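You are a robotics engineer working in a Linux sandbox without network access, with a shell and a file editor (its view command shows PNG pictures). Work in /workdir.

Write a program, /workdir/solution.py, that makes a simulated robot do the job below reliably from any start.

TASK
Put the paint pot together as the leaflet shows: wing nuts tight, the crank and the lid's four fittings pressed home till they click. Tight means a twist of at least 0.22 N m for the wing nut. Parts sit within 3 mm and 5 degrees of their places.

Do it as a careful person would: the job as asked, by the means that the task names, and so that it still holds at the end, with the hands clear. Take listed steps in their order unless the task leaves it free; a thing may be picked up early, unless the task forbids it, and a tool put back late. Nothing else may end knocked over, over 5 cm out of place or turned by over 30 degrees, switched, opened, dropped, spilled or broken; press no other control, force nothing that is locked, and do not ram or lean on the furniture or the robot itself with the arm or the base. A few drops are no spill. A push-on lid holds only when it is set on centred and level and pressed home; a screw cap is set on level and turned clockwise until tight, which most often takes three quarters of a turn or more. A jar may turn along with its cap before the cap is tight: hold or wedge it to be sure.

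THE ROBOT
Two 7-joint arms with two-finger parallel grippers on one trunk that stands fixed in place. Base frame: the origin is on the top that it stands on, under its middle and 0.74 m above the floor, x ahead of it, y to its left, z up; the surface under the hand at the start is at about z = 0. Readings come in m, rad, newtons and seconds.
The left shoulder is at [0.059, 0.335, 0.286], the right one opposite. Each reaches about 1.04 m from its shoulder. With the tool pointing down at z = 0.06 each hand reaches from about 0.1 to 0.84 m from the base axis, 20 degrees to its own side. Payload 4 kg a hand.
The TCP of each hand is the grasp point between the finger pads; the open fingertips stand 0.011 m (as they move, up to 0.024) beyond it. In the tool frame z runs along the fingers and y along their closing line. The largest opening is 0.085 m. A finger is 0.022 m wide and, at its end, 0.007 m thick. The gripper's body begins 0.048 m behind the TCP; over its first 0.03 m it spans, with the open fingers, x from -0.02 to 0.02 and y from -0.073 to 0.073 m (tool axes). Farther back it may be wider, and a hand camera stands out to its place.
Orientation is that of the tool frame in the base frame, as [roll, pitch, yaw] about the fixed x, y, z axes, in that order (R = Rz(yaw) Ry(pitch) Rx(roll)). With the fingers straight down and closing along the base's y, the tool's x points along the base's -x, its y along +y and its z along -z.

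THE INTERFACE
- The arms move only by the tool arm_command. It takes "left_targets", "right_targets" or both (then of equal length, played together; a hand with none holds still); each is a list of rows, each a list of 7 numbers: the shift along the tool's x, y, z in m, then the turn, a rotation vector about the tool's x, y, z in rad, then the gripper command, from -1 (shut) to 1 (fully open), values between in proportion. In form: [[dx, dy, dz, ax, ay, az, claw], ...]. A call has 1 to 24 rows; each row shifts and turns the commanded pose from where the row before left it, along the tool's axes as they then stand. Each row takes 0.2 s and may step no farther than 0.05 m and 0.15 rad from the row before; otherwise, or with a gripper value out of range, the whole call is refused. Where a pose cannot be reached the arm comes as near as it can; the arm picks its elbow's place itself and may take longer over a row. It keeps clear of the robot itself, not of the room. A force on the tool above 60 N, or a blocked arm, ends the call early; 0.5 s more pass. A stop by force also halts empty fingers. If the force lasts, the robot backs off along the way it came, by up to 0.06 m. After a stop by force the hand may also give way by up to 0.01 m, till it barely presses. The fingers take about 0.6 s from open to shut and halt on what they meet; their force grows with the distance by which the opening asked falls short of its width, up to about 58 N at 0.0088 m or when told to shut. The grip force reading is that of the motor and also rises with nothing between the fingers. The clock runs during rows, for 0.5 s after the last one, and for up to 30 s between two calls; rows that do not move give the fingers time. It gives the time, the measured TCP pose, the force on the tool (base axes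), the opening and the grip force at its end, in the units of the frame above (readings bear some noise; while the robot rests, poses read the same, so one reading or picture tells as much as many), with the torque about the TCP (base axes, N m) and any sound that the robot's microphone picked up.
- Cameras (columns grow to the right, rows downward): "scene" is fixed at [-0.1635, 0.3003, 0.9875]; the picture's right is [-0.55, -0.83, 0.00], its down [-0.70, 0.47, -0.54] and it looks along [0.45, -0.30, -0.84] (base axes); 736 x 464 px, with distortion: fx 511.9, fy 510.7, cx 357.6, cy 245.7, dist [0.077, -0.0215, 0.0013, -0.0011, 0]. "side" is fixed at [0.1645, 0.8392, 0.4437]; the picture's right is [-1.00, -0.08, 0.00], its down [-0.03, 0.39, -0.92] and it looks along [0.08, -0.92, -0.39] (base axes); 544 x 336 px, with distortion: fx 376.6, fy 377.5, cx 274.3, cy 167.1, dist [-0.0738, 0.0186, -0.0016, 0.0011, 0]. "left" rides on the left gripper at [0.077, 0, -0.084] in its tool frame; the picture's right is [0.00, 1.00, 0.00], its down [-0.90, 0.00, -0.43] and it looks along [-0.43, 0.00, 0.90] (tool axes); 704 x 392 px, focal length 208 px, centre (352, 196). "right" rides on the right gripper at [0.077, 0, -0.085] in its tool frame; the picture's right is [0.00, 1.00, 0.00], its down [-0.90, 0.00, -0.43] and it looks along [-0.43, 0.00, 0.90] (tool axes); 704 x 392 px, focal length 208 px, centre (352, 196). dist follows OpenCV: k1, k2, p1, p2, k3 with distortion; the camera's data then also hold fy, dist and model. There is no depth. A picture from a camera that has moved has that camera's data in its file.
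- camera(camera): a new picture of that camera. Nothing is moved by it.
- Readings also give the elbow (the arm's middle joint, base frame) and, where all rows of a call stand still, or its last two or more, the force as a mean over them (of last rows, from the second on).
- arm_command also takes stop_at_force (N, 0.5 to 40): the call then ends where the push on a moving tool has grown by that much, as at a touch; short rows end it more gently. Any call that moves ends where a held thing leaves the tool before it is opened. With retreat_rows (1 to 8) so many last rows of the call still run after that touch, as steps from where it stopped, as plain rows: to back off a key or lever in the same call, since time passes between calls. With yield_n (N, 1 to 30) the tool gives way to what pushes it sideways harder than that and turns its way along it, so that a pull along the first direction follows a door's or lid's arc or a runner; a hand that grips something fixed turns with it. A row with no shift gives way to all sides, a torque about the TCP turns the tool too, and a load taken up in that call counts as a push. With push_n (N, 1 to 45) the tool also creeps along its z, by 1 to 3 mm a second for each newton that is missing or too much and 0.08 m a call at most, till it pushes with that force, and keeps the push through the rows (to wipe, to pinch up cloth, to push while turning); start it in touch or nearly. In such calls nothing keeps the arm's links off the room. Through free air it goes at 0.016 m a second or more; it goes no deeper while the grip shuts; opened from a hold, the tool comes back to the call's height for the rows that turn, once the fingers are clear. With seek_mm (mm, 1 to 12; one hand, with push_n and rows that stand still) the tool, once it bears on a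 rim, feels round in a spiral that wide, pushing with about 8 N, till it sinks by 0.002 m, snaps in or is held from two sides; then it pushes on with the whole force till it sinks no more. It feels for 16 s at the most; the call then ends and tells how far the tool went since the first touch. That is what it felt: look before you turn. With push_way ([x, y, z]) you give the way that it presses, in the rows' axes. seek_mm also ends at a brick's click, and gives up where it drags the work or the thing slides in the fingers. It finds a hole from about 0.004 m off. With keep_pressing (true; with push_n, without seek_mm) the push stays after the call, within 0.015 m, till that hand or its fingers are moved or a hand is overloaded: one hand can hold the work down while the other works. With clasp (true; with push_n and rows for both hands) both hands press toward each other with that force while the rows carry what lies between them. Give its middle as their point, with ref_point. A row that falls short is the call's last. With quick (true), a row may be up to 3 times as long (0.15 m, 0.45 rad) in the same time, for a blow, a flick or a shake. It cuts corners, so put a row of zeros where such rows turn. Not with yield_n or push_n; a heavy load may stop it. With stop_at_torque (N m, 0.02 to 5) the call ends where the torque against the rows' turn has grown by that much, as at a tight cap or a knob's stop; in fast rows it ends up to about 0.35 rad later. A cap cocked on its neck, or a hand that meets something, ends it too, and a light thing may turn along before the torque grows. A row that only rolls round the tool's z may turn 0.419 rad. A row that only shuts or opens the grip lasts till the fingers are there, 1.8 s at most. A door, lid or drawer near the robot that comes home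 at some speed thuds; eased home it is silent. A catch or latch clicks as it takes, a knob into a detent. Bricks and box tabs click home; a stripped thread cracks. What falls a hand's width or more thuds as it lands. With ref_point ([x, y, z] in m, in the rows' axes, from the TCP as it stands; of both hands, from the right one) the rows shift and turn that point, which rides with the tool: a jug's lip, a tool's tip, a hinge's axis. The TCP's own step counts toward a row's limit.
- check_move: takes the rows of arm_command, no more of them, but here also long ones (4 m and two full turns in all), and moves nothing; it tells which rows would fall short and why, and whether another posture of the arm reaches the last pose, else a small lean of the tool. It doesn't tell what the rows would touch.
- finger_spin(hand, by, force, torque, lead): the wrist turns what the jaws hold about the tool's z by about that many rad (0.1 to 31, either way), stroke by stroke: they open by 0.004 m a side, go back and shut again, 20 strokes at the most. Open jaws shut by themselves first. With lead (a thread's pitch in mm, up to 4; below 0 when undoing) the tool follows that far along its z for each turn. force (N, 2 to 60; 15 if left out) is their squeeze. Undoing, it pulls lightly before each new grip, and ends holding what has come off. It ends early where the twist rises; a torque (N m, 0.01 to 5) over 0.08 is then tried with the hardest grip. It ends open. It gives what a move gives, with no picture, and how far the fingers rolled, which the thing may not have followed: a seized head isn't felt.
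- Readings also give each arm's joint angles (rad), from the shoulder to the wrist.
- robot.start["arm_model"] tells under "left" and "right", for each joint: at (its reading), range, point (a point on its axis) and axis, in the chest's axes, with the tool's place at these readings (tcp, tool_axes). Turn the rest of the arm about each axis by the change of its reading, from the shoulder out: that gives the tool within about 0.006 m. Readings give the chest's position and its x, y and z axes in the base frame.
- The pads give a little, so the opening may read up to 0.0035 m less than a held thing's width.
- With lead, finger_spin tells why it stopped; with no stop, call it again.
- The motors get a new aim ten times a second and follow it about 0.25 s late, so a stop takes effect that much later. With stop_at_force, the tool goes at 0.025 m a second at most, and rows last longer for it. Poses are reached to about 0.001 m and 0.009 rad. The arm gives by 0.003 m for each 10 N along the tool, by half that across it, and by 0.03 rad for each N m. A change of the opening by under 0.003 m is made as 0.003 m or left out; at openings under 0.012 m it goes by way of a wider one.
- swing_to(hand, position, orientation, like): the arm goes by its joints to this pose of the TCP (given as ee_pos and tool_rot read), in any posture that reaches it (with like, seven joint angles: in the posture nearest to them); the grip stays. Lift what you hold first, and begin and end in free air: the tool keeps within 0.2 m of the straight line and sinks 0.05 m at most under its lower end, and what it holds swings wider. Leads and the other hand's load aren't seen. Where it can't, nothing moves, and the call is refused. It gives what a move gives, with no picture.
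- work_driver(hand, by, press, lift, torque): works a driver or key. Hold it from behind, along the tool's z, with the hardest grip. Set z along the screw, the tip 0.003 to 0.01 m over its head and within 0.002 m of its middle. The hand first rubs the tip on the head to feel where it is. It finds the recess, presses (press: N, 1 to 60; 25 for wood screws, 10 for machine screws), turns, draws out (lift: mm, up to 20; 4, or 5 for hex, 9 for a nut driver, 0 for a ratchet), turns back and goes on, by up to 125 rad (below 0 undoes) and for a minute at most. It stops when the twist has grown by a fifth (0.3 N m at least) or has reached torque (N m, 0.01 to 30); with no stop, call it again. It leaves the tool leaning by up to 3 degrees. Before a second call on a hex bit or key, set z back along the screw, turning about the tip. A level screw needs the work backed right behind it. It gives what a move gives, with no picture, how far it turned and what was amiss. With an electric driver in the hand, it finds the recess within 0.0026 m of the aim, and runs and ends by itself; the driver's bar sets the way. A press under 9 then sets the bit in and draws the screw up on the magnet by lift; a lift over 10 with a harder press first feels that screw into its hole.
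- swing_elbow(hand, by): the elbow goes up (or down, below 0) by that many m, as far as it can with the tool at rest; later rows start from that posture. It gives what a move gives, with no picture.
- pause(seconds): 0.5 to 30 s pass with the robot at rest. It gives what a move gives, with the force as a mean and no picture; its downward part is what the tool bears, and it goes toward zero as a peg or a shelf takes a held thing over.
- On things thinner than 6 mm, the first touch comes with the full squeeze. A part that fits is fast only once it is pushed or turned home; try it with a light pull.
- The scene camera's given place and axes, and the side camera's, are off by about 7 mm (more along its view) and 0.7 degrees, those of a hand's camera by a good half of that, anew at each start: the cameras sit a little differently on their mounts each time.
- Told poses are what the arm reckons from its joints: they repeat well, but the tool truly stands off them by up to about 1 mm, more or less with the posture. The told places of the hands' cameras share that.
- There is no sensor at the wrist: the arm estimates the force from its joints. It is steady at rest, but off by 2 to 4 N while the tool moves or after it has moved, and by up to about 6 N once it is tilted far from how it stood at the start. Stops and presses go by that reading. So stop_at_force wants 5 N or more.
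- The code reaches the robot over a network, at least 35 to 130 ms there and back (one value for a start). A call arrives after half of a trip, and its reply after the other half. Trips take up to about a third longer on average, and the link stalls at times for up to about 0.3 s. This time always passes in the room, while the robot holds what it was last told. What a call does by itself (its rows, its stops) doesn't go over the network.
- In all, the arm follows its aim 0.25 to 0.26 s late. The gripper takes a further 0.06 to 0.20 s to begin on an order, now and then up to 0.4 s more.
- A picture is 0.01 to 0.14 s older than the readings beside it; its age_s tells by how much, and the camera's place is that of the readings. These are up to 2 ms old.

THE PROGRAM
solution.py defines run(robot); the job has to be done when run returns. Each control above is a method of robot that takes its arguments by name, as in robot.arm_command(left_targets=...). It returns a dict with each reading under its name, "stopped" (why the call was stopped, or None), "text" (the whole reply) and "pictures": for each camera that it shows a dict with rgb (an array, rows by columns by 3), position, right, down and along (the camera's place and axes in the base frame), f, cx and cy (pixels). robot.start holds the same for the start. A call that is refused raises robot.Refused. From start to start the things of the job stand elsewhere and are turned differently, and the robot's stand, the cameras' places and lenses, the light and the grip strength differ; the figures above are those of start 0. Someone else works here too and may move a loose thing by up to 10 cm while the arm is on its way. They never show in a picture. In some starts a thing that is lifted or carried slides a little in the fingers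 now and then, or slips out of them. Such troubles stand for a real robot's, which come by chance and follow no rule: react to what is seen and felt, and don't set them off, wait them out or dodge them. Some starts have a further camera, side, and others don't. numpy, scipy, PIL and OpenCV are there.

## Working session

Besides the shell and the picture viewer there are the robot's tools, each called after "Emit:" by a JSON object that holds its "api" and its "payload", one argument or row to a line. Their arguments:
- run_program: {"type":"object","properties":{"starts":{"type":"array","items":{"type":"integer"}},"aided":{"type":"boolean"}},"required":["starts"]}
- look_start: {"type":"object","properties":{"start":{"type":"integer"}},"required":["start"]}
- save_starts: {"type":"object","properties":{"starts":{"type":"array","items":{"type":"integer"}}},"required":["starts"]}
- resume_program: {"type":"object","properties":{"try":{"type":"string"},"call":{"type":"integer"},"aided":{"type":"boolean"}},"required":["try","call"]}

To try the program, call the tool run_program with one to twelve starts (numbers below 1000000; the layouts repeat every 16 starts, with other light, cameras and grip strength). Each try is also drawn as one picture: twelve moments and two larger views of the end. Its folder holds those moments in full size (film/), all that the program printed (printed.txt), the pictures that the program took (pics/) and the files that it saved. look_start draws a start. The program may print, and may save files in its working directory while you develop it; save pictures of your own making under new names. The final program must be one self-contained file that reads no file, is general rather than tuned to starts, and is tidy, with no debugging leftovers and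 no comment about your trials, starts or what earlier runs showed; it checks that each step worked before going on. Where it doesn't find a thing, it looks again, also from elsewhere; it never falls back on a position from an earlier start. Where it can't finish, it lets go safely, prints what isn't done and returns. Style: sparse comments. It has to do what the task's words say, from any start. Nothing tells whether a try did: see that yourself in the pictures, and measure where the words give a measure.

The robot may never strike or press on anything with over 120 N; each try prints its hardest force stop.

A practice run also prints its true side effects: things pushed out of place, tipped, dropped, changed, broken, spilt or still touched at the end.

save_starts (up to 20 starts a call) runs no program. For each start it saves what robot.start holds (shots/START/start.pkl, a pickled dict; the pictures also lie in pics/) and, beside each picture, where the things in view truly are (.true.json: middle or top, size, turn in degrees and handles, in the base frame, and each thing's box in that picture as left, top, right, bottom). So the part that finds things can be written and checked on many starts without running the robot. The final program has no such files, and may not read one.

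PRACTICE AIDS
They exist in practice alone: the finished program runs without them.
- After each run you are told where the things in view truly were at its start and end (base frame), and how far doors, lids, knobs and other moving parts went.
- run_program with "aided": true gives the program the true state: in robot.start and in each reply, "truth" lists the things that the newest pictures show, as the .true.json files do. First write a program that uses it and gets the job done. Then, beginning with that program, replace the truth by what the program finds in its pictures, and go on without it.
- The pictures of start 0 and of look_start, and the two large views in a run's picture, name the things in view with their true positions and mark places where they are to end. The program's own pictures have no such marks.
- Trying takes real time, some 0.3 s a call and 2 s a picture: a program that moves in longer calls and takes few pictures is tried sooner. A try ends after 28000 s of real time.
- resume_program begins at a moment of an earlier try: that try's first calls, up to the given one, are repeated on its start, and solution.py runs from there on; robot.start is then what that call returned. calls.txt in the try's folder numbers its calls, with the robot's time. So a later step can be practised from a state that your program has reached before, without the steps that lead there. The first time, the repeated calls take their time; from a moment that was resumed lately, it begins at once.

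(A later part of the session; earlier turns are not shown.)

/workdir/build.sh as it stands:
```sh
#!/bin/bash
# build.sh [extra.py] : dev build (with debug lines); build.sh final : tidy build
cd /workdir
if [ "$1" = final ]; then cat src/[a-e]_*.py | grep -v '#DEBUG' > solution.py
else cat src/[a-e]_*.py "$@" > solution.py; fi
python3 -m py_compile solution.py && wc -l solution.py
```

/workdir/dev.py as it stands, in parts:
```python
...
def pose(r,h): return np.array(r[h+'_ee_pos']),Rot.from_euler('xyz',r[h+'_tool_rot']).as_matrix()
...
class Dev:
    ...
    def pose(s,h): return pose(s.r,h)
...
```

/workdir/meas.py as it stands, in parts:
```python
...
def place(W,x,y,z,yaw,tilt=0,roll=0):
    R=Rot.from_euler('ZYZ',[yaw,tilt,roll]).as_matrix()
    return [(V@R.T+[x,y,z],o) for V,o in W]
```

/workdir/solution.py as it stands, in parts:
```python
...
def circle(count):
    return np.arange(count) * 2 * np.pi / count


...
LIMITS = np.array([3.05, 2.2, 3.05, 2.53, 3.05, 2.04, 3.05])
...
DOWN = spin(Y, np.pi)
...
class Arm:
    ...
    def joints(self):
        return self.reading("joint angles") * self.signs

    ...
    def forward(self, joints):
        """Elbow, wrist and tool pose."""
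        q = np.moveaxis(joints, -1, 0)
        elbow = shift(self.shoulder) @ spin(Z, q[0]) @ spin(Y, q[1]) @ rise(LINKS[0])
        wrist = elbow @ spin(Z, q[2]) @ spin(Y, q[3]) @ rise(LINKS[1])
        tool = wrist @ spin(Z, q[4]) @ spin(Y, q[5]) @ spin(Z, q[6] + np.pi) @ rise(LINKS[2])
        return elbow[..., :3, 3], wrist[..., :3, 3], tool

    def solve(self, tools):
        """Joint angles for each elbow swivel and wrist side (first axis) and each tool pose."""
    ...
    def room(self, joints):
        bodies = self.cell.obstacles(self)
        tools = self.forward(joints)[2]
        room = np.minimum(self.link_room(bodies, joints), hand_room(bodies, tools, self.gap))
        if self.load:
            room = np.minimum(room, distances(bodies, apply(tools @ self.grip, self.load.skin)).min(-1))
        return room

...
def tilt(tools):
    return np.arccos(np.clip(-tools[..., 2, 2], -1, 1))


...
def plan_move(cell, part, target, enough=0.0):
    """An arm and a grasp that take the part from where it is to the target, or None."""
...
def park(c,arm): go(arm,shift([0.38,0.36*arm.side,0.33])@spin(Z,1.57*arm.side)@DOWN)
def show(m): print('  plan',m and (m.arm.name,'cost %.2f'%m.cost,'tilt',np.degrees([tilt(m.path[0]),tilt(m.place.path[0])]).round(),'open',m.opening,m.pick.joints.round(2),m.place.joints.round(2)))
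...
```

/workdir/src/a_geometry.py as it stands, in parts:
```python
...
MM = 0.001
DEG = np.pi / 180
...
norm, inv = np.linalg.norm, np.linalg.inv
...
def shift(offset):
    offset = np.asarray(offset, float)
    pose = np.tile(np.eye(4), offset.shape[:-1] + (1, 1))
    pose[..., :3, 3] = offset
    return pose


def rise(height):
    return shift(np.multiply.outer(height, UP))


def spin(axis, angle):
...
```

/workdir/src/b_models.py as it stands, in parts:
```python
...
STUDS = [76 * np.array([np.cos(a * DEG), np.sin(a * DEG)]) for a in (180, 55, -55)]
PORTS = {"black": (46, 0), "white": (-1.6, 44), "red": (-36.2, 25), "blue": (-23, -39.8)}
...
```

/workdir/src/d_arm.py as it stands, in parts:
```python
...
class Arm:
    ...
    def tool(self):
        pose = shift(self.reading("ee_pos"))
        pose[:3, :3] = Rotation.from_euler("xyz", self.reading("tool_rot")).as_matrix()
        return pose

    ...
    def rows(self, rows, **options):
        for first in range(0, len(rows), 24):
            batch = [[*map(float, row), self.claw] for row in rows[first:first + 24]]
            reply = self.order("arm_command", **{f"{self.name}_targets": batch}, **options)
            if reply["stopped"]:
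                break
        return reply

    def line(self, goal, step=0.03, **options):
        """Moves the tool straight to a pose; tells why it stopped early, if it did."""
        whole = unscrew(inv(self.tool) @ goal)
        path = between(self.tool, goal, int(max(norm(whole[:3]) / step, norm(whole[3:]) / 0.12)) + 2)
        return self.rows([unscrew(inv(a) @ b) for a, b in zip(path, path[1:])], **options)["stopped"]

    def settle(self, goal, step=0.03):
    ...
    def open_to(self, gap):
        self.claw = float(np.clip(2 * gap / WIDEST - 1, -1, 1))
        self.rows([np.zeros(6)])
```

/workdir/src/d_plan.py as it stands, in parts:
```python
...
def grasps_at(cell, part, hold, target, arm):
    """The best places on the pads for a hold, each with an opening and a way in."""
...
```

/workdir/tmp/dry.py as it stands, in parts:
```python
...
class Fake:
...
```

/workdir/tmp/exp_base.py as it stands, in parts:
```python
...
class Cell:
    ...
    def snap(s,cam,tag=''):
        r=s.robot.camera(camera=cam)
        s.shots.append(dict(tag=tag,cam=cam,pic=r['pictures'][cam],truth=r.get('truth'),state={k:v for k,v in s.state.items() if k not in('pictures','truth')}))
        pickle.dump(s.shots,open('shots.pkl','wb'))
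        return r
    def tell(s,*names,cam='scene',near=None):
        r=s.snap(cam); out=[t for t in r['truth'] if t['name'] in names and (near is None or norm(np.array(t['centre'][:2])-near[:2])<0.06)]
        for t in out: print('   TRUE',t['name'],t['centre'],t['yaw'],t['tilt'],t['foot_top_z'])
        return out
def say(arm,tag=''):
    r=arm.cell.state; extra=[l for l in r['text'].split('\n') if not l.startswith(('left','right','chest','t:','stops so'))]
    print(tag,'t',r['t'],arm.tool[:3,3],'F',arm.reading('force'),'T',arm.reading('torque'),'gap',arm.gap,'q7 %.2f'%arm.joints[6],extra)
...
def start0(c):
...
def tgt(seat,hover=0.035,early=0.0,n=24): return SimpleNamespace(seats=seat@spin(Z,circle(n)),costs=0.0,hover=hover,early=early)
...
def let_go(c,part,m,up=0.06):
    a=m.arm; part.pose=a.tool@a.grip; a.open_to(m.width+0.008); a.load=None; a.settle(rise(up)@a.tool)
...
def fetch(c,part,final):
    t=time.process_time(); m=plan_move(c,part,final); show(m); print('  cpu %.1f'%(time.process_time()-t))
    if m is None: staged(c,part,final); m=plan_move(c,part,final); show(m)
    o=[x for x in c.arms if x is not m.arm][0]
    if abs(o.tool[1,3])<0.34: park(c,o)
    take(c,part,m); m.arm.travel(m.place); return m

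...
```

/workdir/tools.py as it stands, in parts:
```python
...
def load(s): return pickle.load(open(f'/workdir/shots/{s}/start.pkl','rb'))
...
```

```bash
cd /workdir; cat tmp/exp_base.py; cat tmp/e1.py; cat tmp/dry.py; cat tools.py
```

```text
import pickle, time
np.set_printoptions(precision=4, suppress=True, linewidth=200)
class Cell:
    def __init__(self, robot):
        self.robot, self.state = robot, robot.start
        self.random = np.random.default_rng(0)
        self.parts, self.bench, self.stand = make_parts(), make_bench(), make_stand()
        self.arms = [Arm(self, "left"), Arm(self, "right")]
        for a in self.arms: a.claw = float(np.clip(2*a.gap/WIDEST-1,-1,1))
        self.shots=[]
    def obstacles(self, arm, without=()):
        loose = [p for p in self.parts.values() if p.pose is not None and p is not arm.load and p not in without]
        return [self.stand, self.bench, *loose] + [a.as_body() for a in self.arms if a is not arm]
    def snap(s,cam,tag=''):
        r=s.robot.camera(camera=cam)
        s.shots.append(dict(tag=tag,cam=cam,pic=r['pictures'][cam],truth=r.get('truth'),state={k:v for k,v in s.state.items() if k not in('pictures','truth')}))
        pickle.dump(s.shots,open('shots.pkl','wb'))
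        return r
    def tell(s,*names,cam='scene',near=None):
        r=s.snap(cam); out=[t for t in r['truth'] if t['name'] in names and (near is None or norm(np.array(t['centre'][:2])-near[:2])<0.06)]
        for t in out: print('   TRUE',t['name'],t['centre'],t['yaw'],t['tilt'],t['foot_top_z'])
        return out
def say(arm,tag=''):
    r=arm.cell.state; extra=[l for l in r['text'].split('\n') if not l.startswith(('left','right','chest','t:','stops so'))]
    print(tag,'t',r['t'],arm.tool[:3,3],'F',arm.reading('force'),'T',arm.reading('torque'),'gap',arm.gap,'q7 %.2f'%arm.joints[6],extra)
def go(arm,*path):
    dense=np.concatenate([between(a,b,4) for a,b in zip(path,path[1:])]) if len(path)>1 else path
    p=arm.posture([dense])
    if p is None: raise Setback('no posture')
    t=time.process_time(); arm.travel(p); print('  go',arm.name,p.joints.round(2),'got',arm.joints.round(2),'t',arm.cell.state['t'],'cpu %.1f'%(time.process_time()-t))
def eye(target,yaw,dist,tilt=0):
    R=spin(Z,yaw*DEG)@spin(Y,tilt*DEG)@DOWN; L=R@LENS
    return shift(np.array(target)-L[:3,2]*dist-L[:3,3])@R
def start0(c):
    P=np.array([0.37,-0.145,0]); p=c.parts; c.bench.pose=shift(P)
    p['pot'].pose=shift(P+UP*0.012); p['lid'].pose=shift(P+UP*0.118); p['stirrer'].pose=shift(P+UP*0.024)
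    p['tube'].pose=shift([0.455,-0.485,0.012]); p['gauge'].pose=shift([0.183,0.186,0])
    def lying(n,c_,az,h,roll=90): p[n].pose=shift(c_)@spin(Z,az*DEG)@spin(Y,np.pi/2)@spin(Z,roll*DEG)@rise(-h)
    lying('nut 1',[0.29,-0.316,0.02],93,0.01075); lying('nut 2',[0.161,-0.249,0.008],109,0.01075); lying('nut 3',[0.168,0.13,0.008],124,0.01075)
    lying('valve',[0.225,0.277,0.02],-42,0.019); lying('coupler',[0.365,0.355,0.009],-33,0.021)
    p['crank'].pose=shift([0.485,0.308,0.021])@spin(Z,20*DEG)@spin(Y,np.pi/2)@spin(Z,np.pi/2)@shift([-0.017,0,-0.021])
    for i,s in enumerate(STUDS): p[f'washer {i+1}'].pose=shift(P+np.r_[s*MM,0.124])
    return P

def tgt(seat,hover=0.035,early=0.0,n=24): return SimpleNamespace(seats=seat@spin(Z,circle(n)),costs=0.0,hover=hover,early=early)
def park(c,arm): go(arm,shift([0.38,0.36*arm.side,0.33])@spin(Z,1.57*arm.side)@DOWN)
def show(m): print('  plan',m and (m.arm.name,'cost %.2f'%m.cost,'tilt',np.degrees([tilt(m.path[0]),tilt(m.place.path[0])]).round(),'open',m.opening,m.pick.joints.round(2),m.place.joints.round(2)))
def take(c,part,m):
    a=m.arm; o=[x for x in c.arms if x is not a][0]
    a.open_to(m.opening); a.travel(m.pick); c.snap(a.name,'pre '+part.name); a.settle(m.path[1]); touch(a,m); c.snap(a.name,'at '+part.name)
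    a.open_to(0); say(a,'gripped'); a.load,a.grip=part,inv(a.tool)@part.pose; c.snap(a.name,'held '+part.name); a.settle(m.path[0]); c.snap(a.name,'lifted '+part.name)
def put(c,part,m,depth=0.0):
    a=m.arm; a.travel(m.place); g=m.place.seat@inv(a.grip); a.settle(rise(0.01)@g); a.line(rise(-depth)@g,0.004,stop_at_force=6); say(a,'put'); let_go(c,part,m)
def let_go(c,part,m,up=0.06):
    a=m.arm; part.pose=a.tool@a.grip; a.open_to(m.width+0.008); a.load=None; a.settle(rise(up)@a.tool)
def staged(c,part,final,spot=(0.43,0.09)):
    rest=shift(-part.centre()*[1,1,0])@part.pose; rest=rise(0.012-apply(rest,part.corners)[:,2].min())@rest; was=part.pose; res=[]
    for a in circle(12):
        part.pose=shift([*spot,0])@spin(Z,a)@rest; m=plan_move(c,part,final,enough=99)
        if m: res.append((m.cost,part.pose))
    part.pose=was; res.sort(key=lambda r:r[0]); print('  stage options',[round(r[0],1) for r in res])
    m=plan_move(c,part,SimpleNamespace(seats=np.array([r[1] for r in res]),costs=np.array([r[0] for r in res]),hover=0.06,early=0.001)); show(m)
    take(c,part,m); put(c,part,m)
def fetch(c,part,final):
    t=time.process_time(); m=plan_move(c,part,final); show(m); print('  cpu %.1f'%(time.process_time()-t))
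    if m is None: staged(c,part,final); m=plan_move(c,part,final); show(m)
    o=[x for x in c.arms if x is not m.arm][0]
    if abs(o.tool[1,3])<0.34: park(c,o)
    take(c,part,m); m.arm.travel(m.place); return m

def touch(a,m):
    g=m.path[2]
    if m.touch:
        a.settle(rise(0.004)@g,0.01); st=a.line(rise(-0.006)@g,0.002,stop_at_force=6); say(a,'touch'); ext=(fingertip(m.width)-fingertip(a.gap))*-g[2,2]
        dz=a.tool[2,3]+ext+0.0002-g[2,3]; print('   dz',dz); g=rise(dz if st else 0)@g
    a.settle(g,0.01)
def run(robot):
    c=Cell(robot); P=start0(c); L,R=c.arms; a=L; part=c.parts['nut 2']; X0=part.centre()
    a.claw=-1; a.order('pause',seconds=1)
    for dz in (0.085,-0.075,0.1,-0.1,0.1):
        print(a.line(rise(dz)@a.tool,0.04)); say(a); c.tell('wing nut',near=X0,cam='left')
# dry run of solution.py against a purely kinematic fake robot
import sys,pickle,numpy as np; sys.path.insert(0,'/workdir')
import solution as S
from scipy.spatial.transform import Rotation as Rot
class Fake:
    class Refused(Exception): pass
    def __init__(s,start):
        s.start=start; s.st=dict(start); s.arm={n:S.Arm(None,n) for n in('left','right')}
    def put(s,h,q):
        a=s.arm[h]; T=a.forward(q)[2]; s.st=dict(s.st); s.st[h+'_joint angles']=list(q*a.signs); s.st[h+'_ee_pos']=list(T[:3,3]); s.st[h+'_tool_rot']=list(Rot.from_matrix(T[:3,:3]).as_euler('xyz')); s.st['stopped']=None
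    def swing_to(s,hand,position,orientation,like):
        d=np.abs(np.array(like)-s.st[hand+'_joint angles']).max(); s.put(hand,np.array(like)*s.arm[hand].signs); s.st['t']=round(s.st['t']+0.5+3*d,1); return s.st
    def arm_command(s,left_targets=None,right_targets=None,**k):
        h='left' if left_targets else 'right'; a=s.arm[h]; q=np.array(s.st[h+'_joint angles'])*a.signs; T=a.forward(q)[2]
        for r in left_targets or right_targets:
            T=T@S.screw(np.array(r[:6]))
            for _ in range(4):
                F=a.forward(np.vstack([q,q+np.eye(7)*1e-5]))[2]; J=np.array([S.unscrew(S.inv(F[0])@f)/1e-5 for f in F[1:]]).T
                q=q+J.T@np.linalg.solve(J@J.T+1e-6*np.eye(6),S.unscrew(S.inv(F[0])@T))
        if (np.abs(q)>S.LIMITS).any(): print('LIMIT',h,q.round(2))
        s.put(h,q); s.st[h+'_finger_gap']=(r[6]+1)/2*0.0853; s.st['t']=round(s.st['t']+0.5+0.2*len(left_targets or right_targets),1); return s.st
    def camera(s,camera): return {'pictures':{camera:None},'truth':[]}
    def finger_spin(s,**k): return s.st
    def pause(s,**k): return s.st
if __name__=='__main__':
    st=pickle.load(open(sys.argv[1],'rb'))
    if isinstance(st,list): st=st[-1]['state']
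    import os; os.chdir('/tmp')
    S.run(Fake(st))
import cv2, numpy as np, pickle, json, glob, os
def load(s): return pickle.load(open(f'/workdir/shots/{s}/start.pkl','rb'))
def truth(s):
    out={}
    for f in sorted(glob.glob(f'/workdir/shots/{s}/pics/*.true.json')):
        for t in json.load(open(f))['things']:
            out[(t['name'],tuple(t['centre']))]=t
    return list(out.values())
def mosaic(ims,cols):
    h=max(i.shape[0] for i in ims); w=max(i.shape[1] for i in ims)
    rows=(len(ims)+cols-1)//cols
    M=np.zeros((rows*h,cols*w,3),np.uint8)
    for k,i in enumerate(ims):
        M[k//cols*h:k//cols*h+i.shape[0],k%cols*w:k%cols*w+i.shape[1]]=i
    return M
def proj(p,X):
    X=np.atleast_2d(X)-np.array(p['position'])
    z=X@np.array(p['along'])
    return np.stack([p['cx']+p['f']*(X@np.array(p['right']))/z,p['cy']+p['f']*(X@np.array(p['down']))/z],1)
def crop(p,X,half=60,scale=4,flip=True,label=None):
    u=proj(p,X)[0]
    M=np.array([[scale,0,half*scale-u[0]*scale],[0,scale,half*scale-u[1]*scale]],float)
    im=cv2.warpAffine(p['rgb'][:,:,::-1],M,(2*half*scale,2*half*scale),flags=cv2.INTER_CUBIC)
    if flip: im=im[::-1,::-1].copy()
    if label is not None: cv2.putText(im,str(label),(5,20),0,0.7,(0,255,255),2)
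    return im
def projd(p,X):
    X=np.atleast_2d(X)-np.array(p['position'])
    z=X@np.array(p['along']); x=X@np.array(p['right'])/z; y=X@np.array(p['down'])/z
    if 'dist' in p:
        k1,k2,p1,p2,k3=p['dist']; r2=x*x+y*y; g=1+k1*r2+k2*r2*r2
        x,y=x*g+2*p1*x*y+p2*(r2+2*x*x), y*g+p1*(r2+2*y*y)+2*p2*x*y
    return np.stack([p['cx']+p['f']*x,p['cy']+p.get('fy',p['f'])*y],1)
def ortho(p,z,x0,x1,y0,y1,res):
    xs=np.arange(x1,x0,-res); ys=np.arange(y1,y0,-res)
    X,Y=np.meshgrid(xs,ys,indexing='ij')
    u=projd(p,np.stack([X.ravel(),Y.ravel(),np.full(X.size,z)],1)).reshape(*X.shape,2).astype(np.float32)
    return cv2.remap(np.ascontiguousarray(p['rgb'][:,:,::-1]),u[...,0],u[...,1],cv2.INTER_CUBIC)
def grid(im,x1,y1,res,step):
    for v in np.arange(-1,1.01,step):
        r=int(round((x1-v)/res)); c=int(round((y1-v)/res))
        if 0<=r<im.shape[0]: cv2.line(im,(0,r),(12,r),(0,255,255),1); cv2.putText(im,f'{v:.3g}' if abs(v)>1e-6 else '0',(14,r+4),0,0.4,(0,255,255),1)
        if 0<=c<im.shape[1]: cv2.line(im,(c,0),(c,12),(0,255,255),1); cv2.putText(im,f'{v:.3g}' if abs(v)>1e-6 else '0',(c-12,24),0,0.4,(0,255,255),1)
        for w in np.arange(-1,1.01,step):
            cv2.circle(im,(int(round((y1-w)/res)),r),1,(0,255,255),-1)
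    return im
def ray(p,u):
    x=(u[0]-p['cx'])/p['f']; y=(u[1]-p['cy'])/p.get('fy',p['f'])
    if 'dist' in p:
        x,y=cv2.undistortPoints(np.array([[u]],float),np.array([[p['f'],0,p['cx']],[0,p['fy'],p['cy']],[0,0,1]]),np.array(p['dist']))[0,0]
    d=np.array(p['along'])+x*np.array(p['right'])+y*np.array(p['down']); return d/np.linalg.norm(d)
def tri(obs):
    A=np.zeros((3,3));b=np.zeros(3)
    for p,u in obs:
        d=ray(p,u);M=np.eye(3)-np.outer(d,d);A+=M;b+=M@np.array(p['position'])
    return np.linalg.solve(A,b)
```

```bash
cd /workdir; cat meas.py; cat tmp/v.py; cat tmp/sh.py; ls start0/pics; cat shots/0/pics/000_scene.true.json | head -c 3000; cat runs/018_start0/calls.txt | tail -30
```

```text
# offline dimension measuring
from tools import *
from scipy.spatial import ConvexHull
from scipy.spatial.transform import Rotation as Rot
np.set_printoptions(precision=4,suppress=True,linewidth=200)
def cyl(r,z0,z1,c=(0,0),r1=None,n=48):
    a=np.arange(n)*2*np.pi/n; u=np.stack([np.cos(a),np.sin(a)],1); r1=r if r1 is None else r1
    return np.vstack([np.c_[u*r+c,np.full(n,z0)],np.c_[u*r1+c,np.full(n,z1)]])
def disc(r,z,c=(0,0),n=48): return cyl(r,z-1e-5,z,c,n=n)
def box(lo,hi): return np.array([[x,y,z] for x in (lo[0],hi[0]) for y in (lo[1],hi[1]) for z in (lo[2],hi[2])],float)
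def prism(poly,y0,y1): return np.array([[x,y,z] for y in (y0,y1) for x,z in poly],float)
def cam(p,d):
    R=np.array([p['right'],p['down'],p['along']]); c=np.array(p['position'])+R.T@d[:3]
    return Rot.from_rotvec(d[3:]).as_matrix().T@R,c
def pr(p,d,X):
    R,c=cam(p,d); Y=(X-c)@R.T
    return Y[:,:2]/Y[:,2:]*p['f']+[p['cx'],p['cy']]
def hits(V,c,X):
    E=ConvexHull(V,qhull_options='QJ').equations; a=E[:,:3]@c+E[:,3]+2e-4; b=(X-c)@E[:,:3].T
    t=-a/np.where(np.abs(b)<1e-12,1e-12,b)
    t0=np.where(b<0,t,0).max(1); t1=np.where(b>=0,t,1).min(1)
    return t0<np.minimum(t1,0.995)
def measure(p,u,n,reach):
    s=np.arange(-reach-1,reach+1.01,0.25); P=(u[:,None]+n[:,None]*s[None,:,None]).astype(np.float32)
    I=cv2.remap(p['rgb'].astype(np.float32),P[...,0],P[...,1],cv2.INTER_CUBIC)
    g=np.linalg.norm(I[:,6:]-I[:,:-6],axis=2); s=s[3:-3]
    k=np.clip((g*np.exp(-0.5*(s/reach/1.5)**2)).argmax(1),1,len(s)-2); i=np.arange(len(u))
    a,b,c=g[i,k-1],g[i,k],g[i,k+1]; ok=(b>=a*0.97)&(b>=c*0.97)
    return s[k]+0.25*np.clip((a-c)/(2*(a-2*b+c)-1e-9),-1.5,1.5),np.clip(b/60,0,1)**2*ok
def fingers(p):
    m=np.zeros((392,704),np.uint8)
    for s in (1,-1):
        P=np.array([(0,325),(70,322),(92,268),(72,226),(100,222),(128,268),(215,290),(300,392),(0,392)]); P[:,0]=352+s*P[:,0]; cv2.fillPoly(m,[P],1)
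    return m
def solve(pics,build,x,free,camd=None,freecam=False,reaches=(8,6,4,3,2,2,1.5,1.5),verbose=True):
    x=dict(x); camd=np.zeros(6) if camd is None else camd.copy()
    for reach in reaches:
        W=build(x); A=[]
        for p in pics:
            fm=fingers(p); R,c=cam(p,camd)
            for j,(V,occ) in enumerate(W):
                if occ==2: continue
                U=pr(p,camd,V); h=cv2.convexHull(U.astype(np.float32),returnPoints=False).ravel(); h2=np.roll(h,-1)
                L=np.linalg.norm(U[h2]-U[h],axis=1); cs=np.r_[0,np.cumsum(L)]; s=np.arange(0.3,cs[-1],1.5 if cs[-1]<300 else 3); k=np.searchsorted(cs,s)-1
                t=(s-cs[k])/L[k]; X=V[h[k]]*(1-t[:,None])+V[h2[k]]*t[:,None]; u=pr(p,camd,X)
                e=(U[h2]-U[h])[k]/L[k,None]; n=np.c_[e[:,1],-e[:,0]]
                ok=(u>5).all(1)&(u<[699,387]).all(1)
                ok[ok]&=fm[u[ok,1].astype(int),u[ok,0].astype(int)]==0
                for m,(V2,o2) in enumerate(W):
                    if m!=j and o2: ok&=~hits(V2,c,X)
                if not ok.any(): continue
                off,w=measure(p,u[ok],n[ok],reach)
                A.append((p,j,h[k][ok],h2[k][ok],t[ok,None],n[ok],u[ok]+n[ok]*off[:,None],w))
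        def res(x,cd):
            W=build(x); return np.concatenate([((pr(p,cd,W[j][0][a]*(1-t)+W[j][0][b]*t)-u)*n).sum(1) for p,j,a,b,t,n,u,w in A])
        w0=np.concatenate([a[-1] for a in A])
        for it in range(3):
            r=res(x,camd); J=[(res({**x,k:x[k]+1e-5},camd)-r)/1e-5 for k in free]
            if freecam: J+=[(res(x,camd+np.eye(6)[i]*1e-5)-r)/1e-5 for i in range(6)]
            J=np.array(J).T; w=w0/(1+(r/(reach/4))**2)
            H=J.T@(J*w[:,None])+np.diag([1/(0.1 if k[0]=='a' else 0.002)**2 for k in free]+[1e4]*6*freecam); dx=-np.linalg.solve(H,J.T@(w*r))
            for k,v in zip(free,dx): x[k]+=v
            if freecam: camd+=dx[-6:]
    if verbose: print('rms %.2f'%np.sqrt((w*r*r).sum()/w.sum()),' '.join(f'{k}={x[k]*(57.3 if k[0]=="a" else 1000):.2f}' for k in free),camd*1000)
    return x,camd
def draw(p,W,camd,X,half,scale):
    im=crop(p,X,half,scale,flip=False); u0=proj(p,X)[0]
    for V,o in W:
        U=(pr(p,camd,V)-u0+half)*scale
        cv2.polylines(im,[(cv2.convexHull(U.astype(np.float32))*16).astype(np.int32)],True,(255,0,255),1,cv2.LINE_AA,4)
    return im
def place(W,x,y,z,yaw,tilt=0,roll=0):
    R=Rot.from_euler('ZYZ',[yaw,tilt,roll]).as_matrix()
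    return [(V@R.T+[x,y,z],o) for V,o in W]
import sys; sys.path.insert(0,'/workdir')
from tools import *
from meas import cam
C=pickle.load(open('tmp/cam0.pkl','rb')); print(C)
S=pickle.load(open('runs/011_start0/shots.pkl','rb'))
def fix(s):
    p=dict(s['pic']); R,c=cam(p,C[int(s['cam']=='right')]); p['right'],p['down'],p['along']=R; p['position']=c; return p
def o(i,z,x0,x1,y0,y1,res=0.0005):
    im=ortho(fix(S[i]),z,x0,x1,y0,y1,res)
    for v in np.arange(-0.5,0.5,0.02):
        r=int(round((x1-0.37-v)/res)); c=int(round((y1+0.145-v)/res))
        cv2.putText(im,'%d'%round(v*1000),(2,r+4),0,0.35,(0,255,255),1); cv2.putText(im,'%d'%round(v*1000),(c-12,10),0,0.35,(0,255,255),1)
        for w in np.arange(-0.5,0.5,0.02): cv2.circle(im,(int(round((y1+0.145-w)/res)),r),1,(0,255,255),-1)
    return im
if __name__=='__main__':
    cv2.imwrite('tmp/a.png',mosaic([o(0,0.022,0.22,0.54,-0.04,0.3),o(4,0.022,0.22,0.54,-0.04,0.3),o(3,0.022,0.22,0.54,-0.04,0.3),o(8,0.022,0.19,0.51,-0.62,-0.28)],2))
import sys; sys.path.insert(0,'/workdir')
from tools import *
# sh.py run [first last] : crops round the TCP of hand pictures
S=pickle.load(open(f'/workdir/runs/{sys.argv[1]}/shots.pkl','rb')); ims=[]
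S=[(i,s) for i,s in enumerate(S) if s['cam'] in('left','right')]
if len(sys.argv)>2: S=[x for x in S if int(sys.argv[2])<=x[0]<=int(sys.argv[3])]
for i,s in S:
    im=cv2.resize(np.ascontiguousarray(s['pic']['rgb'][150:330,262:442,::-1]),None,fx=2.2,fy=2.2,interpolation=cv2.INTER_CUBIC); cv2.putText(im,f"{i} {s['tag']}",(4,16),0,0.55,(0,255,255),1); ims.append(im)
cv2.imwrite('/workdir/tmp/a.png',mosaic(ims,min(4,len(ims))))
000_left.json
000_left.png
000_right.json
000_right.png
000_scene.json
000_scene.png
000_side.json
000_side.png
{"time_s": 0.0, "things": [{"name": "pot liner", "centre": [0.455, -0.345, 0.061], "size": [0.11, 0.11, 0.097], "yaw": -90.0, "tilt": 0, "foot_top_z": [0.012, 0.109], "box": [416, 110, 467, 172]}, {"name": "paint stirrer", "centre": [0.161, -0.068, 0.077], "size": [0.06, 0.058, 0.154], "yaw": -130.0, "tilt": 0, "foot_top_z": [0.0, 0.154], "box": [405, 264, 434, 315]}, {"name": "lid gasket", "centre": [0.3, -0.475, 0.025], "size": [0.134, 0.134, 0.006], "yaw": -90.0, "tilt": 0, "foot_top_z": [0.022, 0.028], "box": [492, 148, 550, 193]}, {"name": "pot lid", "centre": [0.43, 0.085, 0.04], "size": [0.176, 0.176, 0.036], "yaw": -90.0, "tilt": 0, "foot_top_z": [0.022, 0.058], "box": [252, 207, 331, 274]}, {"name": "nylon washer", "centre": [0.245, 0.005, 0.023], "size": [0.022, 0.021, 0.004], "yaw": -90.0, "tilt": 0, "foot_top_z": [0.021, 0.025], "box": [363, 279, 374, 289]}, {"name": "nylon washer", "centre": [0.245, 0.06, 0.023], "size": [0.022, 0.021, 0.004], "yaw": -90.0, "tilt": 0, "foot_top_z": [0.021, 0.025], "box": [342, 292, 352, 302]}, {"name": "nylon washer", "centre": [0.245, 0.115, 0.023], "size": [0.022, 0.021, 0.004], "yaw": -90.0, "tilt": 0, "foot_top_z": [0.021, 0.025], "box": [319, 305, 329, 316]}, {"name": "wing nut", "centre":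 [0.292, -0.316, 0.02], "size": [0.037, 0.016, 0.022], "yaw": -177.0, "tilt": 90, "foot_top_z": [0.012, 0.028], "box": [463, 196, 478, 210]}, {"name": "wing nut", "centre": [0.161, -0.249, 0.008], "size": [0.037, 0.016, 0.022], "yaw": -161.0, "tilt": 90, "foot_top_z": [0.0, 0.016], "box": [476, 253, 494, 267]}, {"name": "wing nut", "centre": [0.168, 0.13, 0.008], "size": [0.037, 0.016, 0.022], "yaw": -146.0, "tilt": 90, "foot_top_z": [0.0, 0.016], "box": [328, 340, 347, 355]}, {"name": "pressure gauge", "centre": [0.183, 0.186, 0.02], "size": [0.04, 0.04, 0.04], "yaw": -109.0, "tilt": 0, "foot_top_z": [0.0, 0.04], "box": [298, 340, 320, 363]}, {"name": "relief valve", "centre": [0.227, 0.278, 0.02], "size": [0.017, 0.017, 0.038], "yaw": 128.0, "tilt": 86, "foot_top_z": [0.01, 0.03], "box": [251, 351, 264, 371]}, {"name": "air coupler", "centre": [0.365, 0.355, 0.009], "size": [0.018, 0.018, 0.042], "yaw": 57.0, "tilt": 90, "foot_top_z": [-0.004, 0.021]}, {"name": "pickup tube", "centre": [0.455, -0.485, 0.072], "size": [0.018, 0.018, 0.12], "yaw": -90.0, "tilt": 0, "foot_top_z": [0.012, 0.132], "box": [483, 95, 494, 120]}, {"name": "stirrer crank", "centre": [0.485, 0.308, 0.021], "size": [0.054, 0.02, 0.043], "yaw": 110.0, "tilt": 90, "foot_top_z": [0.01, 0.033], "box": [171, 262, 204, 282]}, {"name": "paint pot", "centre": [0.37, -0.145, 0.078], "size": [0.176, 0.176, 0.132], "yaw": -90.0, "tilt": 0, "foot_top_z": [0.012, 0.144], "box": [353, 152, 435, 242]}]}201 366.3 s arm_command
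202 366.4 s camera
203 367.1 s arm_command
204 367.2 s camera
205 368.0 s arm_command
206 368.0 s camera
207 368.8 s arm_command
208 368.9 s camera
209 369.6 s arm_command
210 369.7 s camera
211 370.5 s arm_command
212 370.5 s camera
213 371.3 s arm_command
214 371.4 s camera
215 372.1 s arm_command
216 372.2 s camera
217 373.0 s arm_command
218 373.0 s camera
219 373.8 s arm_command
220 373.9 s camera
221 374.7 s arm_command
222 374.7 s camera
223 375.5 s arm_command
224 375.6 s camera
225 376.4 s arm_command
226 376.4 s camera
227 377.2 s arm_command
228 377.3 s camera
229 378.1 s arm_command
230 378.1 s camera
```

View /workdir/start0/pics/000_scene.png

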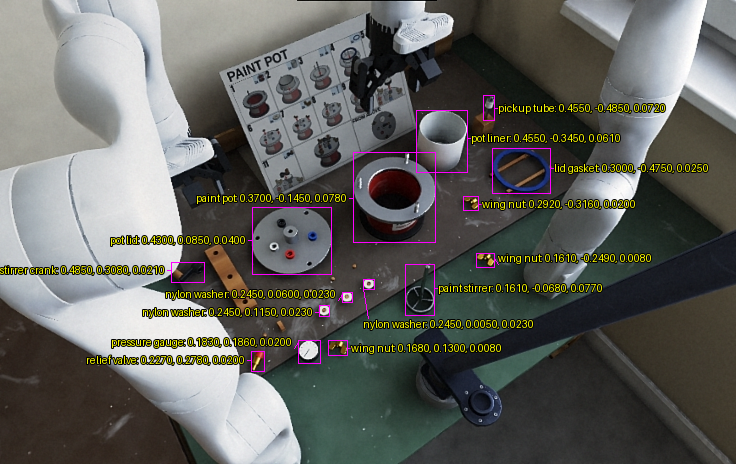

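```bash
cd /workdir; cat > tmp/e1.py <<'EOF'
def sync(c):
    r=c.snap('scene')
    for t in r['truth']:
        if t['name']=='pot lid': print('   LID',t); c.parts['lid'].pose=shift([*t['centre'][:2],0.118])@spin(Z,(t['yaw']+90)*DEG)
        if t['name']=='paint pot': print('   POT',t); c.parts['pot'].pose=shift([*t['centre'][:2],0.012])@spin(Z,(t['yaw']+90)*DEG)
NAMES={'tube':'pickup tube','coupler':'air coupler','valve':'relief valve','gauge':'pressure gauge','crank':'stirrer crank'}
def fitting(c,name,port,z,hover):
    part=c.parts[name]; sync(c); lid=c.parts['lid'].pose
    seat=lid@shift(np.r_[PORTS[port] if port else (0,0),z]*MM)
    T=tgt(seat,hover=hover)
    if name=='crank': T.seats=seat@spin(Z,np.array([-90])*DEG)
    m=fetch(c,part,T); a=m.arm; g=m.place.seat@inv(a.grip)
    a.settle(rise(hover-0.02)@g); c.snap(a.name,'over '+name); c.tell(NAMES[name],cam=a.name)
    st=a.line(rise(-0.004)@g,0.004,stop_at_force=6); say(a,'in'); print('   above seat',a.tool[2,3]-g[2,3]); c.snap(a.name,'in '+name); c.tell(NAMES[name],cam=a.name)
    way=(-a.tool[2,:3]).tolist()
    for n in (15,30,45):
        a.rows([np.zeros(6)]*6,push_n=n,push_way=way); say(a,'push %d'%n); print('   above seat',a.tool[2,3]-g[2,3]); c.tell(NAMES[name],cam=a.name)
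        if 'click' in a.cell.state['text']: break
    print(c.state['text'])
    let_go(c,part,m,up=0.07); part.pose=m.place.seat; c.tell(NAMES[name],cam=a.name)
def run(robot):
    c=Cell(robot); P=start0(c); L,R=c.arms
    c.parts['nut 2'].pose=shift(P+np.r_[STUDS[0]*MM,0.128])@spin(Z,69*DEG)
    L.open_to(0.05); L.settle(rise(0.08)@L.tool)
    for args in (('tube','white',15.5-90,0.115),('coupler','blue',3.5,0.04),('valve','red',3.5,0.04),('gauge','black',3.5,0.04),('crank',None,44,0.045)):
        try: fitting(c,*args)
        except (Setback,AttributeError,IndexError) as e: print('FAIL',args,repr(e)); 
EOF
./build.sh tmp/exp_base.py tmp/e1.py; time python3 tmp/dry.py runs/018_start0/shots.pkl 2>&1 | cut -c1-230 | grep -v "^left\|^right\|^chest" | tail -70
```

```text
698 solution.py
  plan ('left', 'cost 4.45', 'tilt', array([60., 60.]), 'open', 0.034, array([-0.78,  1.19, -0.  ,  0.78, -1.2 ,  0.94, -1.43]), array([-1.5 ,  0.53, -0.  ,  1.84,  1.23,  1.15,  0.86]))
  cpu 20.8
gripped t 397.4 [ 0.4572 -0.4769  0.1213] F [ 3.5  4.4 -1.8] T [0.29 0.02 0.15] gap 0.0 q7 -1.64 []
FAIL ('tube', 'white', -74.5, 0.115) Setback('no free way for the left arm')
  plan ('left', 'cost 3.95', 'tilt', array([45., 45.]), 'open', 0.026000000000000002, array([-0.59,  0.93,  0.67,  1.63, -0.1 ,  1.41, -2.47]), array([-1.47,  0.7 , -0.  ,  1.54,  0.94,  1.06,  1.12]))
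  cpu 1.1
gripped t 408.3 [0.3758 0.348  0.0266] F [ 3.5  4.4 -1.8] T [0.29 0.02 0.15] gap 0.0 q7 -2.49 []
in t 424.9 [ 0.3294 -0.1848  0.1513] F [ 3.5  4.4 -1.8] T [0.29 0.02 0.15] gap 0.0 q7 1.02 []
   above seat -0.004000000000000059
push 15 t 426.6 [ 0.3294 -0.1848  0.1513] F [ 3.5  4.4 -1.8] T [0.29 0.02 0.15] gap 0.0 q7 1.02 []
   above seat -0.003999999999999948
push 30 t 428.3 [ 0.3294 -0.1848  0.1513] F [ 3.5  4.4 -1.8] T [0.29 0.02 0.15] gap 0.0 q7 1.02 []
   above seat -0.003999999999999948
push 45 t 430.0 [ 0.3294 -0.1848  0.1513] F [ 3.5  4.4 -1.8] T [0.29 0.02 0.15] gap 0.0 q7 1.02 []
   above seat -0.004000000000000059
t: 378.1
  plan ('left', 'cost 2.87', 'tilt', array([45., 45.]), 'open', 0.033, array([-0.56,  0.66,  0.  ,  1.99,  0.13,  1.27,  0.09]), array([-0.57,  0.7 , -0.  ,  1.51, -0.81,  1.27,  2.17]))
  cpu 0.6
touch t 442.0 [0.242  0.2617 0.0316] F [ 3.5  4.4 -1.8] T [0.29 0.02 0.15] gap 0.033 q7 0.06 []
   dz -0.005124604632644664
gripped t 443.4 [0.242  0.2617 0.0376] F [ 3.5  4.4 -1.8] T [0.29 0.02 0.15] gap 0.0 q7 0.06 []
in t 454.3 [ 0.3463 -0.1075  0.1594] F [ 3.5  4.4 -1.8] T [0.29 0.02 0.15] gap 0.0 q7 2.25 []
   above seat -0.0039999999999998925
push 15 t 456.0 [ 0.3463 -0.1075  0.1594] F [ 3.5  4.4 -1.8] T [0.29 0.02 0.15] gap 0.0 q7 2.25 []
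   above seat -0.003999999999999865
push 30 t 457.7 [ 0.3463 -0.1075  0.1594] F [ 3.5  4.4 -1.8] T [0.29 0.02 0.15] gap 0.0 q7 2.25 []
   above seat -0.0039999999999998925
push 45 t 459.4 [ 0.3463 -0.1075  0.1594] F [ 3.5  4.4 -1.8] T [0.29 0.02 0.15] gap 0.0 q7 2.25 []
   above seat -0.0039999999999998925
t: 378.1
  plan ('left', 'cost 2.00', 'tilt', array([30., 30.]), 'open', 0.056, array([-0.83,  0.46, -0.  ,  2.14, -0.02,  1.07, -0.03]), array([-1.2 ,  0.7 , -0.  ,  1.32,  0.58,  1.13,  1.43]))
  cpu 9.0
gripped t 472.2 [0.1864 0.1826 0.0414] F [ 3.5  4.4 -1.8] T [0.29 0.02 0.15] gap 0.0 q7 -0.02 []
in t 482.2 [ 0.4113 -0.1463  0.1589] F [ 3.5  4.4 -1.8] T [0.29 0.02 0.15] gap 0.0 q7 1.36 []
   above seat -0.0039999999999997815
push 15 t 483.9 [ 0.4113 -0.1463  0.1589] F [ 3.5  4.4 -1.8] T [0.29 0.02 0.15] gap 0.0 q7 1.36 []
   above seat -0.003999999999999837
push 30 t 485.6 [ 0.4113 -0.1463  0.1589] F [ 3.5  4.4 -1.8] T [0.29 0.02 0.15] gap 0.0 q7 1.36 []
   above seat -0.0039999999999997815
push 45 t 487.3 [ 0.4113 -0.1463  0.1589] F [ 3.5  4.4 -1.8] T [0.29 0.02 0.15] gap 0.0 q7 1.36 []
   above seat -0.003999999999999726
t: 378.1
  plan None
  cpu 0.2
  stage options []
FAIL ('crank', None, 44, 0.045) IndexError('index 0 is out of bounds for axis 0 with size 0')
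real	0m44.618s
user	0m41.204s
sys	0m3.164s
```

```bash
cd /workdir; cat > tmp/t.py <<'EOF'
import sys,pickle; sys.path.insert(0,'/workdir'); sys.path.insert(0,'/workdir/tmp')
from solution import *
import dry
st=pickle.load(open('/workdir/runs/018_start0/shots.pkl','rb'))[-1]['state']
c=Cell(dry.Fake(st)); P=start0(c); L,R=c.arms
L.open_to(0.05); L.settle(rise(0.08)@L.tool); park(c,L); park(c,R)
part=c.parts['crank']; print(part.pose)
seat=c.parts['lid'].pose@shift(np.r_[0,0,44]*MM)
for yaw in (-90,0,90,180):
    T=tgt(seat,hover=0.045); T.seats=seat@spin(Z,np.array([yaw])*DEG)
    show(plan_move(c,part,T))
pitches = circle(24)
frames = np.array([shift(np.array(point) * MM) @ spin(Z, angle - np.pi / 2) @ DOWN for point, _, angle, _ in part.holds])
frames = (frames[:, None] @ spin(Y, pitches)).reshape(-1, 4, 4)
taken, put = part.pose @ frames, T.seats[0] @ frames
for k in range(48):
    if tilt(taken[k])<1.1 and tilt(put[k])<1.4:
        hold = SimpleNamespace(frame=frames[k], width=0.016, spread=0, pitch=pitches[k % 24])
        print(k,np.degrees([tilt(taken[k]),tilt(put[k])]),len(grasps_at(c,part,hold,T,L)), (np.abs(L.solve(taken[k][None])) < LIMITS - 0.1).all(2).any(0))
EOF
cd /tmp; python3 /workdir/tmp/t.py
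```

```text
  go left [ 0.09  0.03 -0.    1.75  0.    1.36  1.67] got [ 0.09  0.03 -0.    1.75  0.    1.36  1.67] t 385.4 cpu 0.1
  go right [-0.09  0.03  0.    1.75 -0.    1.36 -1.67] got [-0.09  0.03  0.    1.75 -0.    1.36 -1.67] t 391.4 cpu 0.1
[[-0.342  -0.      0.9397  0.4711]
 [ 0.9397  0.      0.342   0.2848]
 [-0.      1.      0.      0.021 ]
 [ 0.      0.      0.      1.    ]]
  plan None
  plan ('left', 'cost 3.37', 'tilt', array([30., 60.]), 'open', np.float64(0.032), array([ 0.1 ,  0.86,  0.  ,  1.27, -0.13,  1.52, -0.21]), array([-0.5 ,  0.51, -0.  ,  1.99, -1.61,  0.87,  2.37]))
  plan ('left', 'cost 3.66', 'tilt', array([30., 60.]), 'open', np.float64(0.032), array([ 0.1 ,  0.86,  0.  ,  1.27, -0.13,  1.52, -0.21]), array([-1.52,  0.58,  0.  ,  1.83,  1.24,  1.16, -2.33]))
  plan None
19 [15. 75.] 3 [ True]
20 [30. 60.] 3 [ True]
21 [45. 45.] 3 [ True]
22 [60. 30.] 3 [False]
26 [60. 30.] 0 [False]
27 [45. 45.] 3 [ True]
28 [30. 60.] 3 [ True]
29 [15. 75.] 3 [ True]
```

```bash
cd /workdir; python3 - <<'EOF'
s=open('tmp/e1.py').read()
s=s.replace("np.array([-90])*DEG","np.array([0,30,60])*DEG").replace("L.open_to(0.05); L.settle(rise(0.08)@L.tool)","L.open_to(0.05); L.settle(rise(0.08)@L.tool); park(c,L)")
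s=s.replace("    part=c.parts[name]; sync(c);","    [park(c,a) for a in c.arms if abs(a.tool[1,3])<0.3]; part=c.parts[name]; sync(c);")
open('tmp/e1.py','w').write(s)
s=open('tmp/exp_base.py').read()
s=s.replace("m=plan_move(c,part,final); show(m); print","m=plan_move(c,part,final,enough=2.5); show(m); print")
open('tmp/exp_base.py','w').write(s)
EOF
./build.sh tmp/exp_base.py tmp/e1.py; time python3 tmp/dry.py runs/018_start0/shots.pkl 2>&1 | cut -c1-230 | grep "plan\|cpu\|FAIL\|LIMIT" | tail -70
```

```text
698 solution.py
  go left [ 0.09  0.03 -0.    1.75  0.    1.36  1.67] got [ 0.09  0.03 -0.    1.75  0.    1.36  1.67] t 385.4 cpu 0.1
  plan ('right', 'cost 1.16', 'tilt', array([0., 0.]), 'open', 0.034, array([-0.37,  0.37,  0.  ,  1.73, -0.  ,  1.04, -1.94]), array([ 0.64,  0.22,  0.  ,  1.73, -0.  ,  1.19, -1.98]))
  cpu 0.1
  go right [-0.09  0.03  0.    1.75 -0.    1.36 -1.67] got [-0.09  0.03  0.    1.75 -0.    1.36 -1.67] t 417.3 cpu 0.0
  plan ('left', 'cost 4.29', 'tilt', array([45., 45.]), 'open', 0.026000000000000002, array([-0.59,  0.93,  0.67,  1.63, -0.1 ,  1.41, -2.47]), array([-1.44,  0.59, -0.  ,  1.76,  1.13,  0.81,  1.13]))
  cpu 1.2
FAIL ('coupler', 'blue', 3.5, 0.04) Setback('no free way for the left arm')
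  plan ('right', 'cost 3.02', 'tilt', array([60., 30.]), 'open', 0.033, array([ 0.82,  1.01, -0.  ,  1.42,  1.2 ,  1.19, -2.36]), array([ 0.7 ,  0.61,  0.  ,  1.49, -0.04,  1.57, -0.08]))
  cpu 0.6
FAIL ('valve', 'red', 3.5, 0.04) Setback('no free way for the right arm')
  go right [-0.09  0.03  0.    1.75 -0.    1.36 -1.67] got [-0.09  0.03  0.    1.75 -0.    1.36 -1.67] t 450.0 cpu 0.1
  plan ('left', 'cost 2.25', 'tilt', array([30., 30.]), 'open', 0.056, array([-1.61,  0.48,  0.56,  2.21,  0.01,  0.98, -2.62]), array([-1.18,  0.61,  0.  ,  1.49,  0.62,  0.92, -1.53]))
  cpu 0.2
  go left [ 0.09  0.03 -0.    1.75  0.    1.36  1.67] got [ 0.09  0.03 -0.    1.75  0.    1.36  1.67] t 483.0 cpu 0.0
  plan ('left', 'cost 3.37', 'tilt', array([30., 60.]), 'open', np.float64(0.032), array([ 0.1 ,  0.86,  0.  ,  1.27, -0.13,  1.52, -0.21]), array([-0.5 ,  0.51, -0.  ,  1.99, -1.61,  0.87,  2.37]))
  cpu 0.2
real	0m13.419s
user	0m12.570s
sys	0m0.893s
```

```bash
cd /workdir; cat > tmp/t.py <<'EOF'
import sys,pickle; sys.path.insert(0,'/workdir'); sys.path.insert(0,'/workdir/tmp')
import solution as S
from solution import *
import dry
st=pickle.load(open('/workdir/runs/018_start0/shots.pkl','rb'))[-1]['state']
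old=Arm.route
def route(self,goal,margin=0.025):
    r=old(self,goal,margin)
    if r is None:
        print('NOROUTE',self.name,self.load and self.load.name,self.joints.round(2),goal.round(2),self.room(np.array([self.joints,goal])))
        J=np.linspace(self.joints,goal,12); print(self.room(J)); print(self.forward(J)[2][:,:3,3].T)
    return r
Arm.route=route
S.run(dry.Fake(st))
EOF
cd /tmp; python3 /workdir/tmp/t.py | grep -A5 NOROUTE
```

```text
NOROUTE left coupler [-0.59  0.93  0.67  1.63 -0.1   1.41 -2.47] [-1.44  0.59 -0.    1.76  1.13  0.81  1.13] [0.05  0.028]
[0.05   0.05   0.05   0.05   0.05   0.05   0.05   0.05   0.0147 0.0193 0.008  0.028 ]
[[ 0.3758  0.3896  0.4071  0.4264  0.445   0.4601  0.4688  0.4682  0.4555  0.429   0.3872  0.33  ]
 [ 0.348   0.3347  0.3152  0.2879  0.2517  0.2062  0.1518  0.0898  0.0224 -0.0475 -0.1163 -0.1802]
 [ 0.1116  0.1155  0.1194  0.1234  0.1277  0.1327  0.1386  0.146   0.1551  0.1662  0.1796  0.1953]]
FAIL ('coupler', 'blue', 3.5, 0.04) Setback('no free way for the left arm')
--
NOROUTE right valve [ 0.82  1.01  0.    1.42  1.2   1.19 -2.36] [ 0.7   0.61  0.    1.49 -0.04  1.57 -0.08] [0.0095 0.0262]
[0.0095 0.0307 0.0303 0.0248 0.0214 0.0198 0.0202 0.0223 0.026  0.0309 0.0198 0.0262]
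[[ 0.2438  0.2397  0.2384  0.2402  0.2449  0.2525  0.2628  0.2755  0.2904  0.307   0.3248  0.3433]
 [ 0.26    0.2318  0.2017  0.17    0.137   0.1028  0.0679  0.0324 -0.0034 -0.0394 -0.0751 -0.1105]
 [ 0.1185  0.1236  0.1278  0.1317  0.1357  0.1403  0.146   0.1533  0.1626  0.1742  0.1885  0.2058]]
FAIL ('valve', 'red', 3.5, 0.04) Setback('no free way for the right arm')
```

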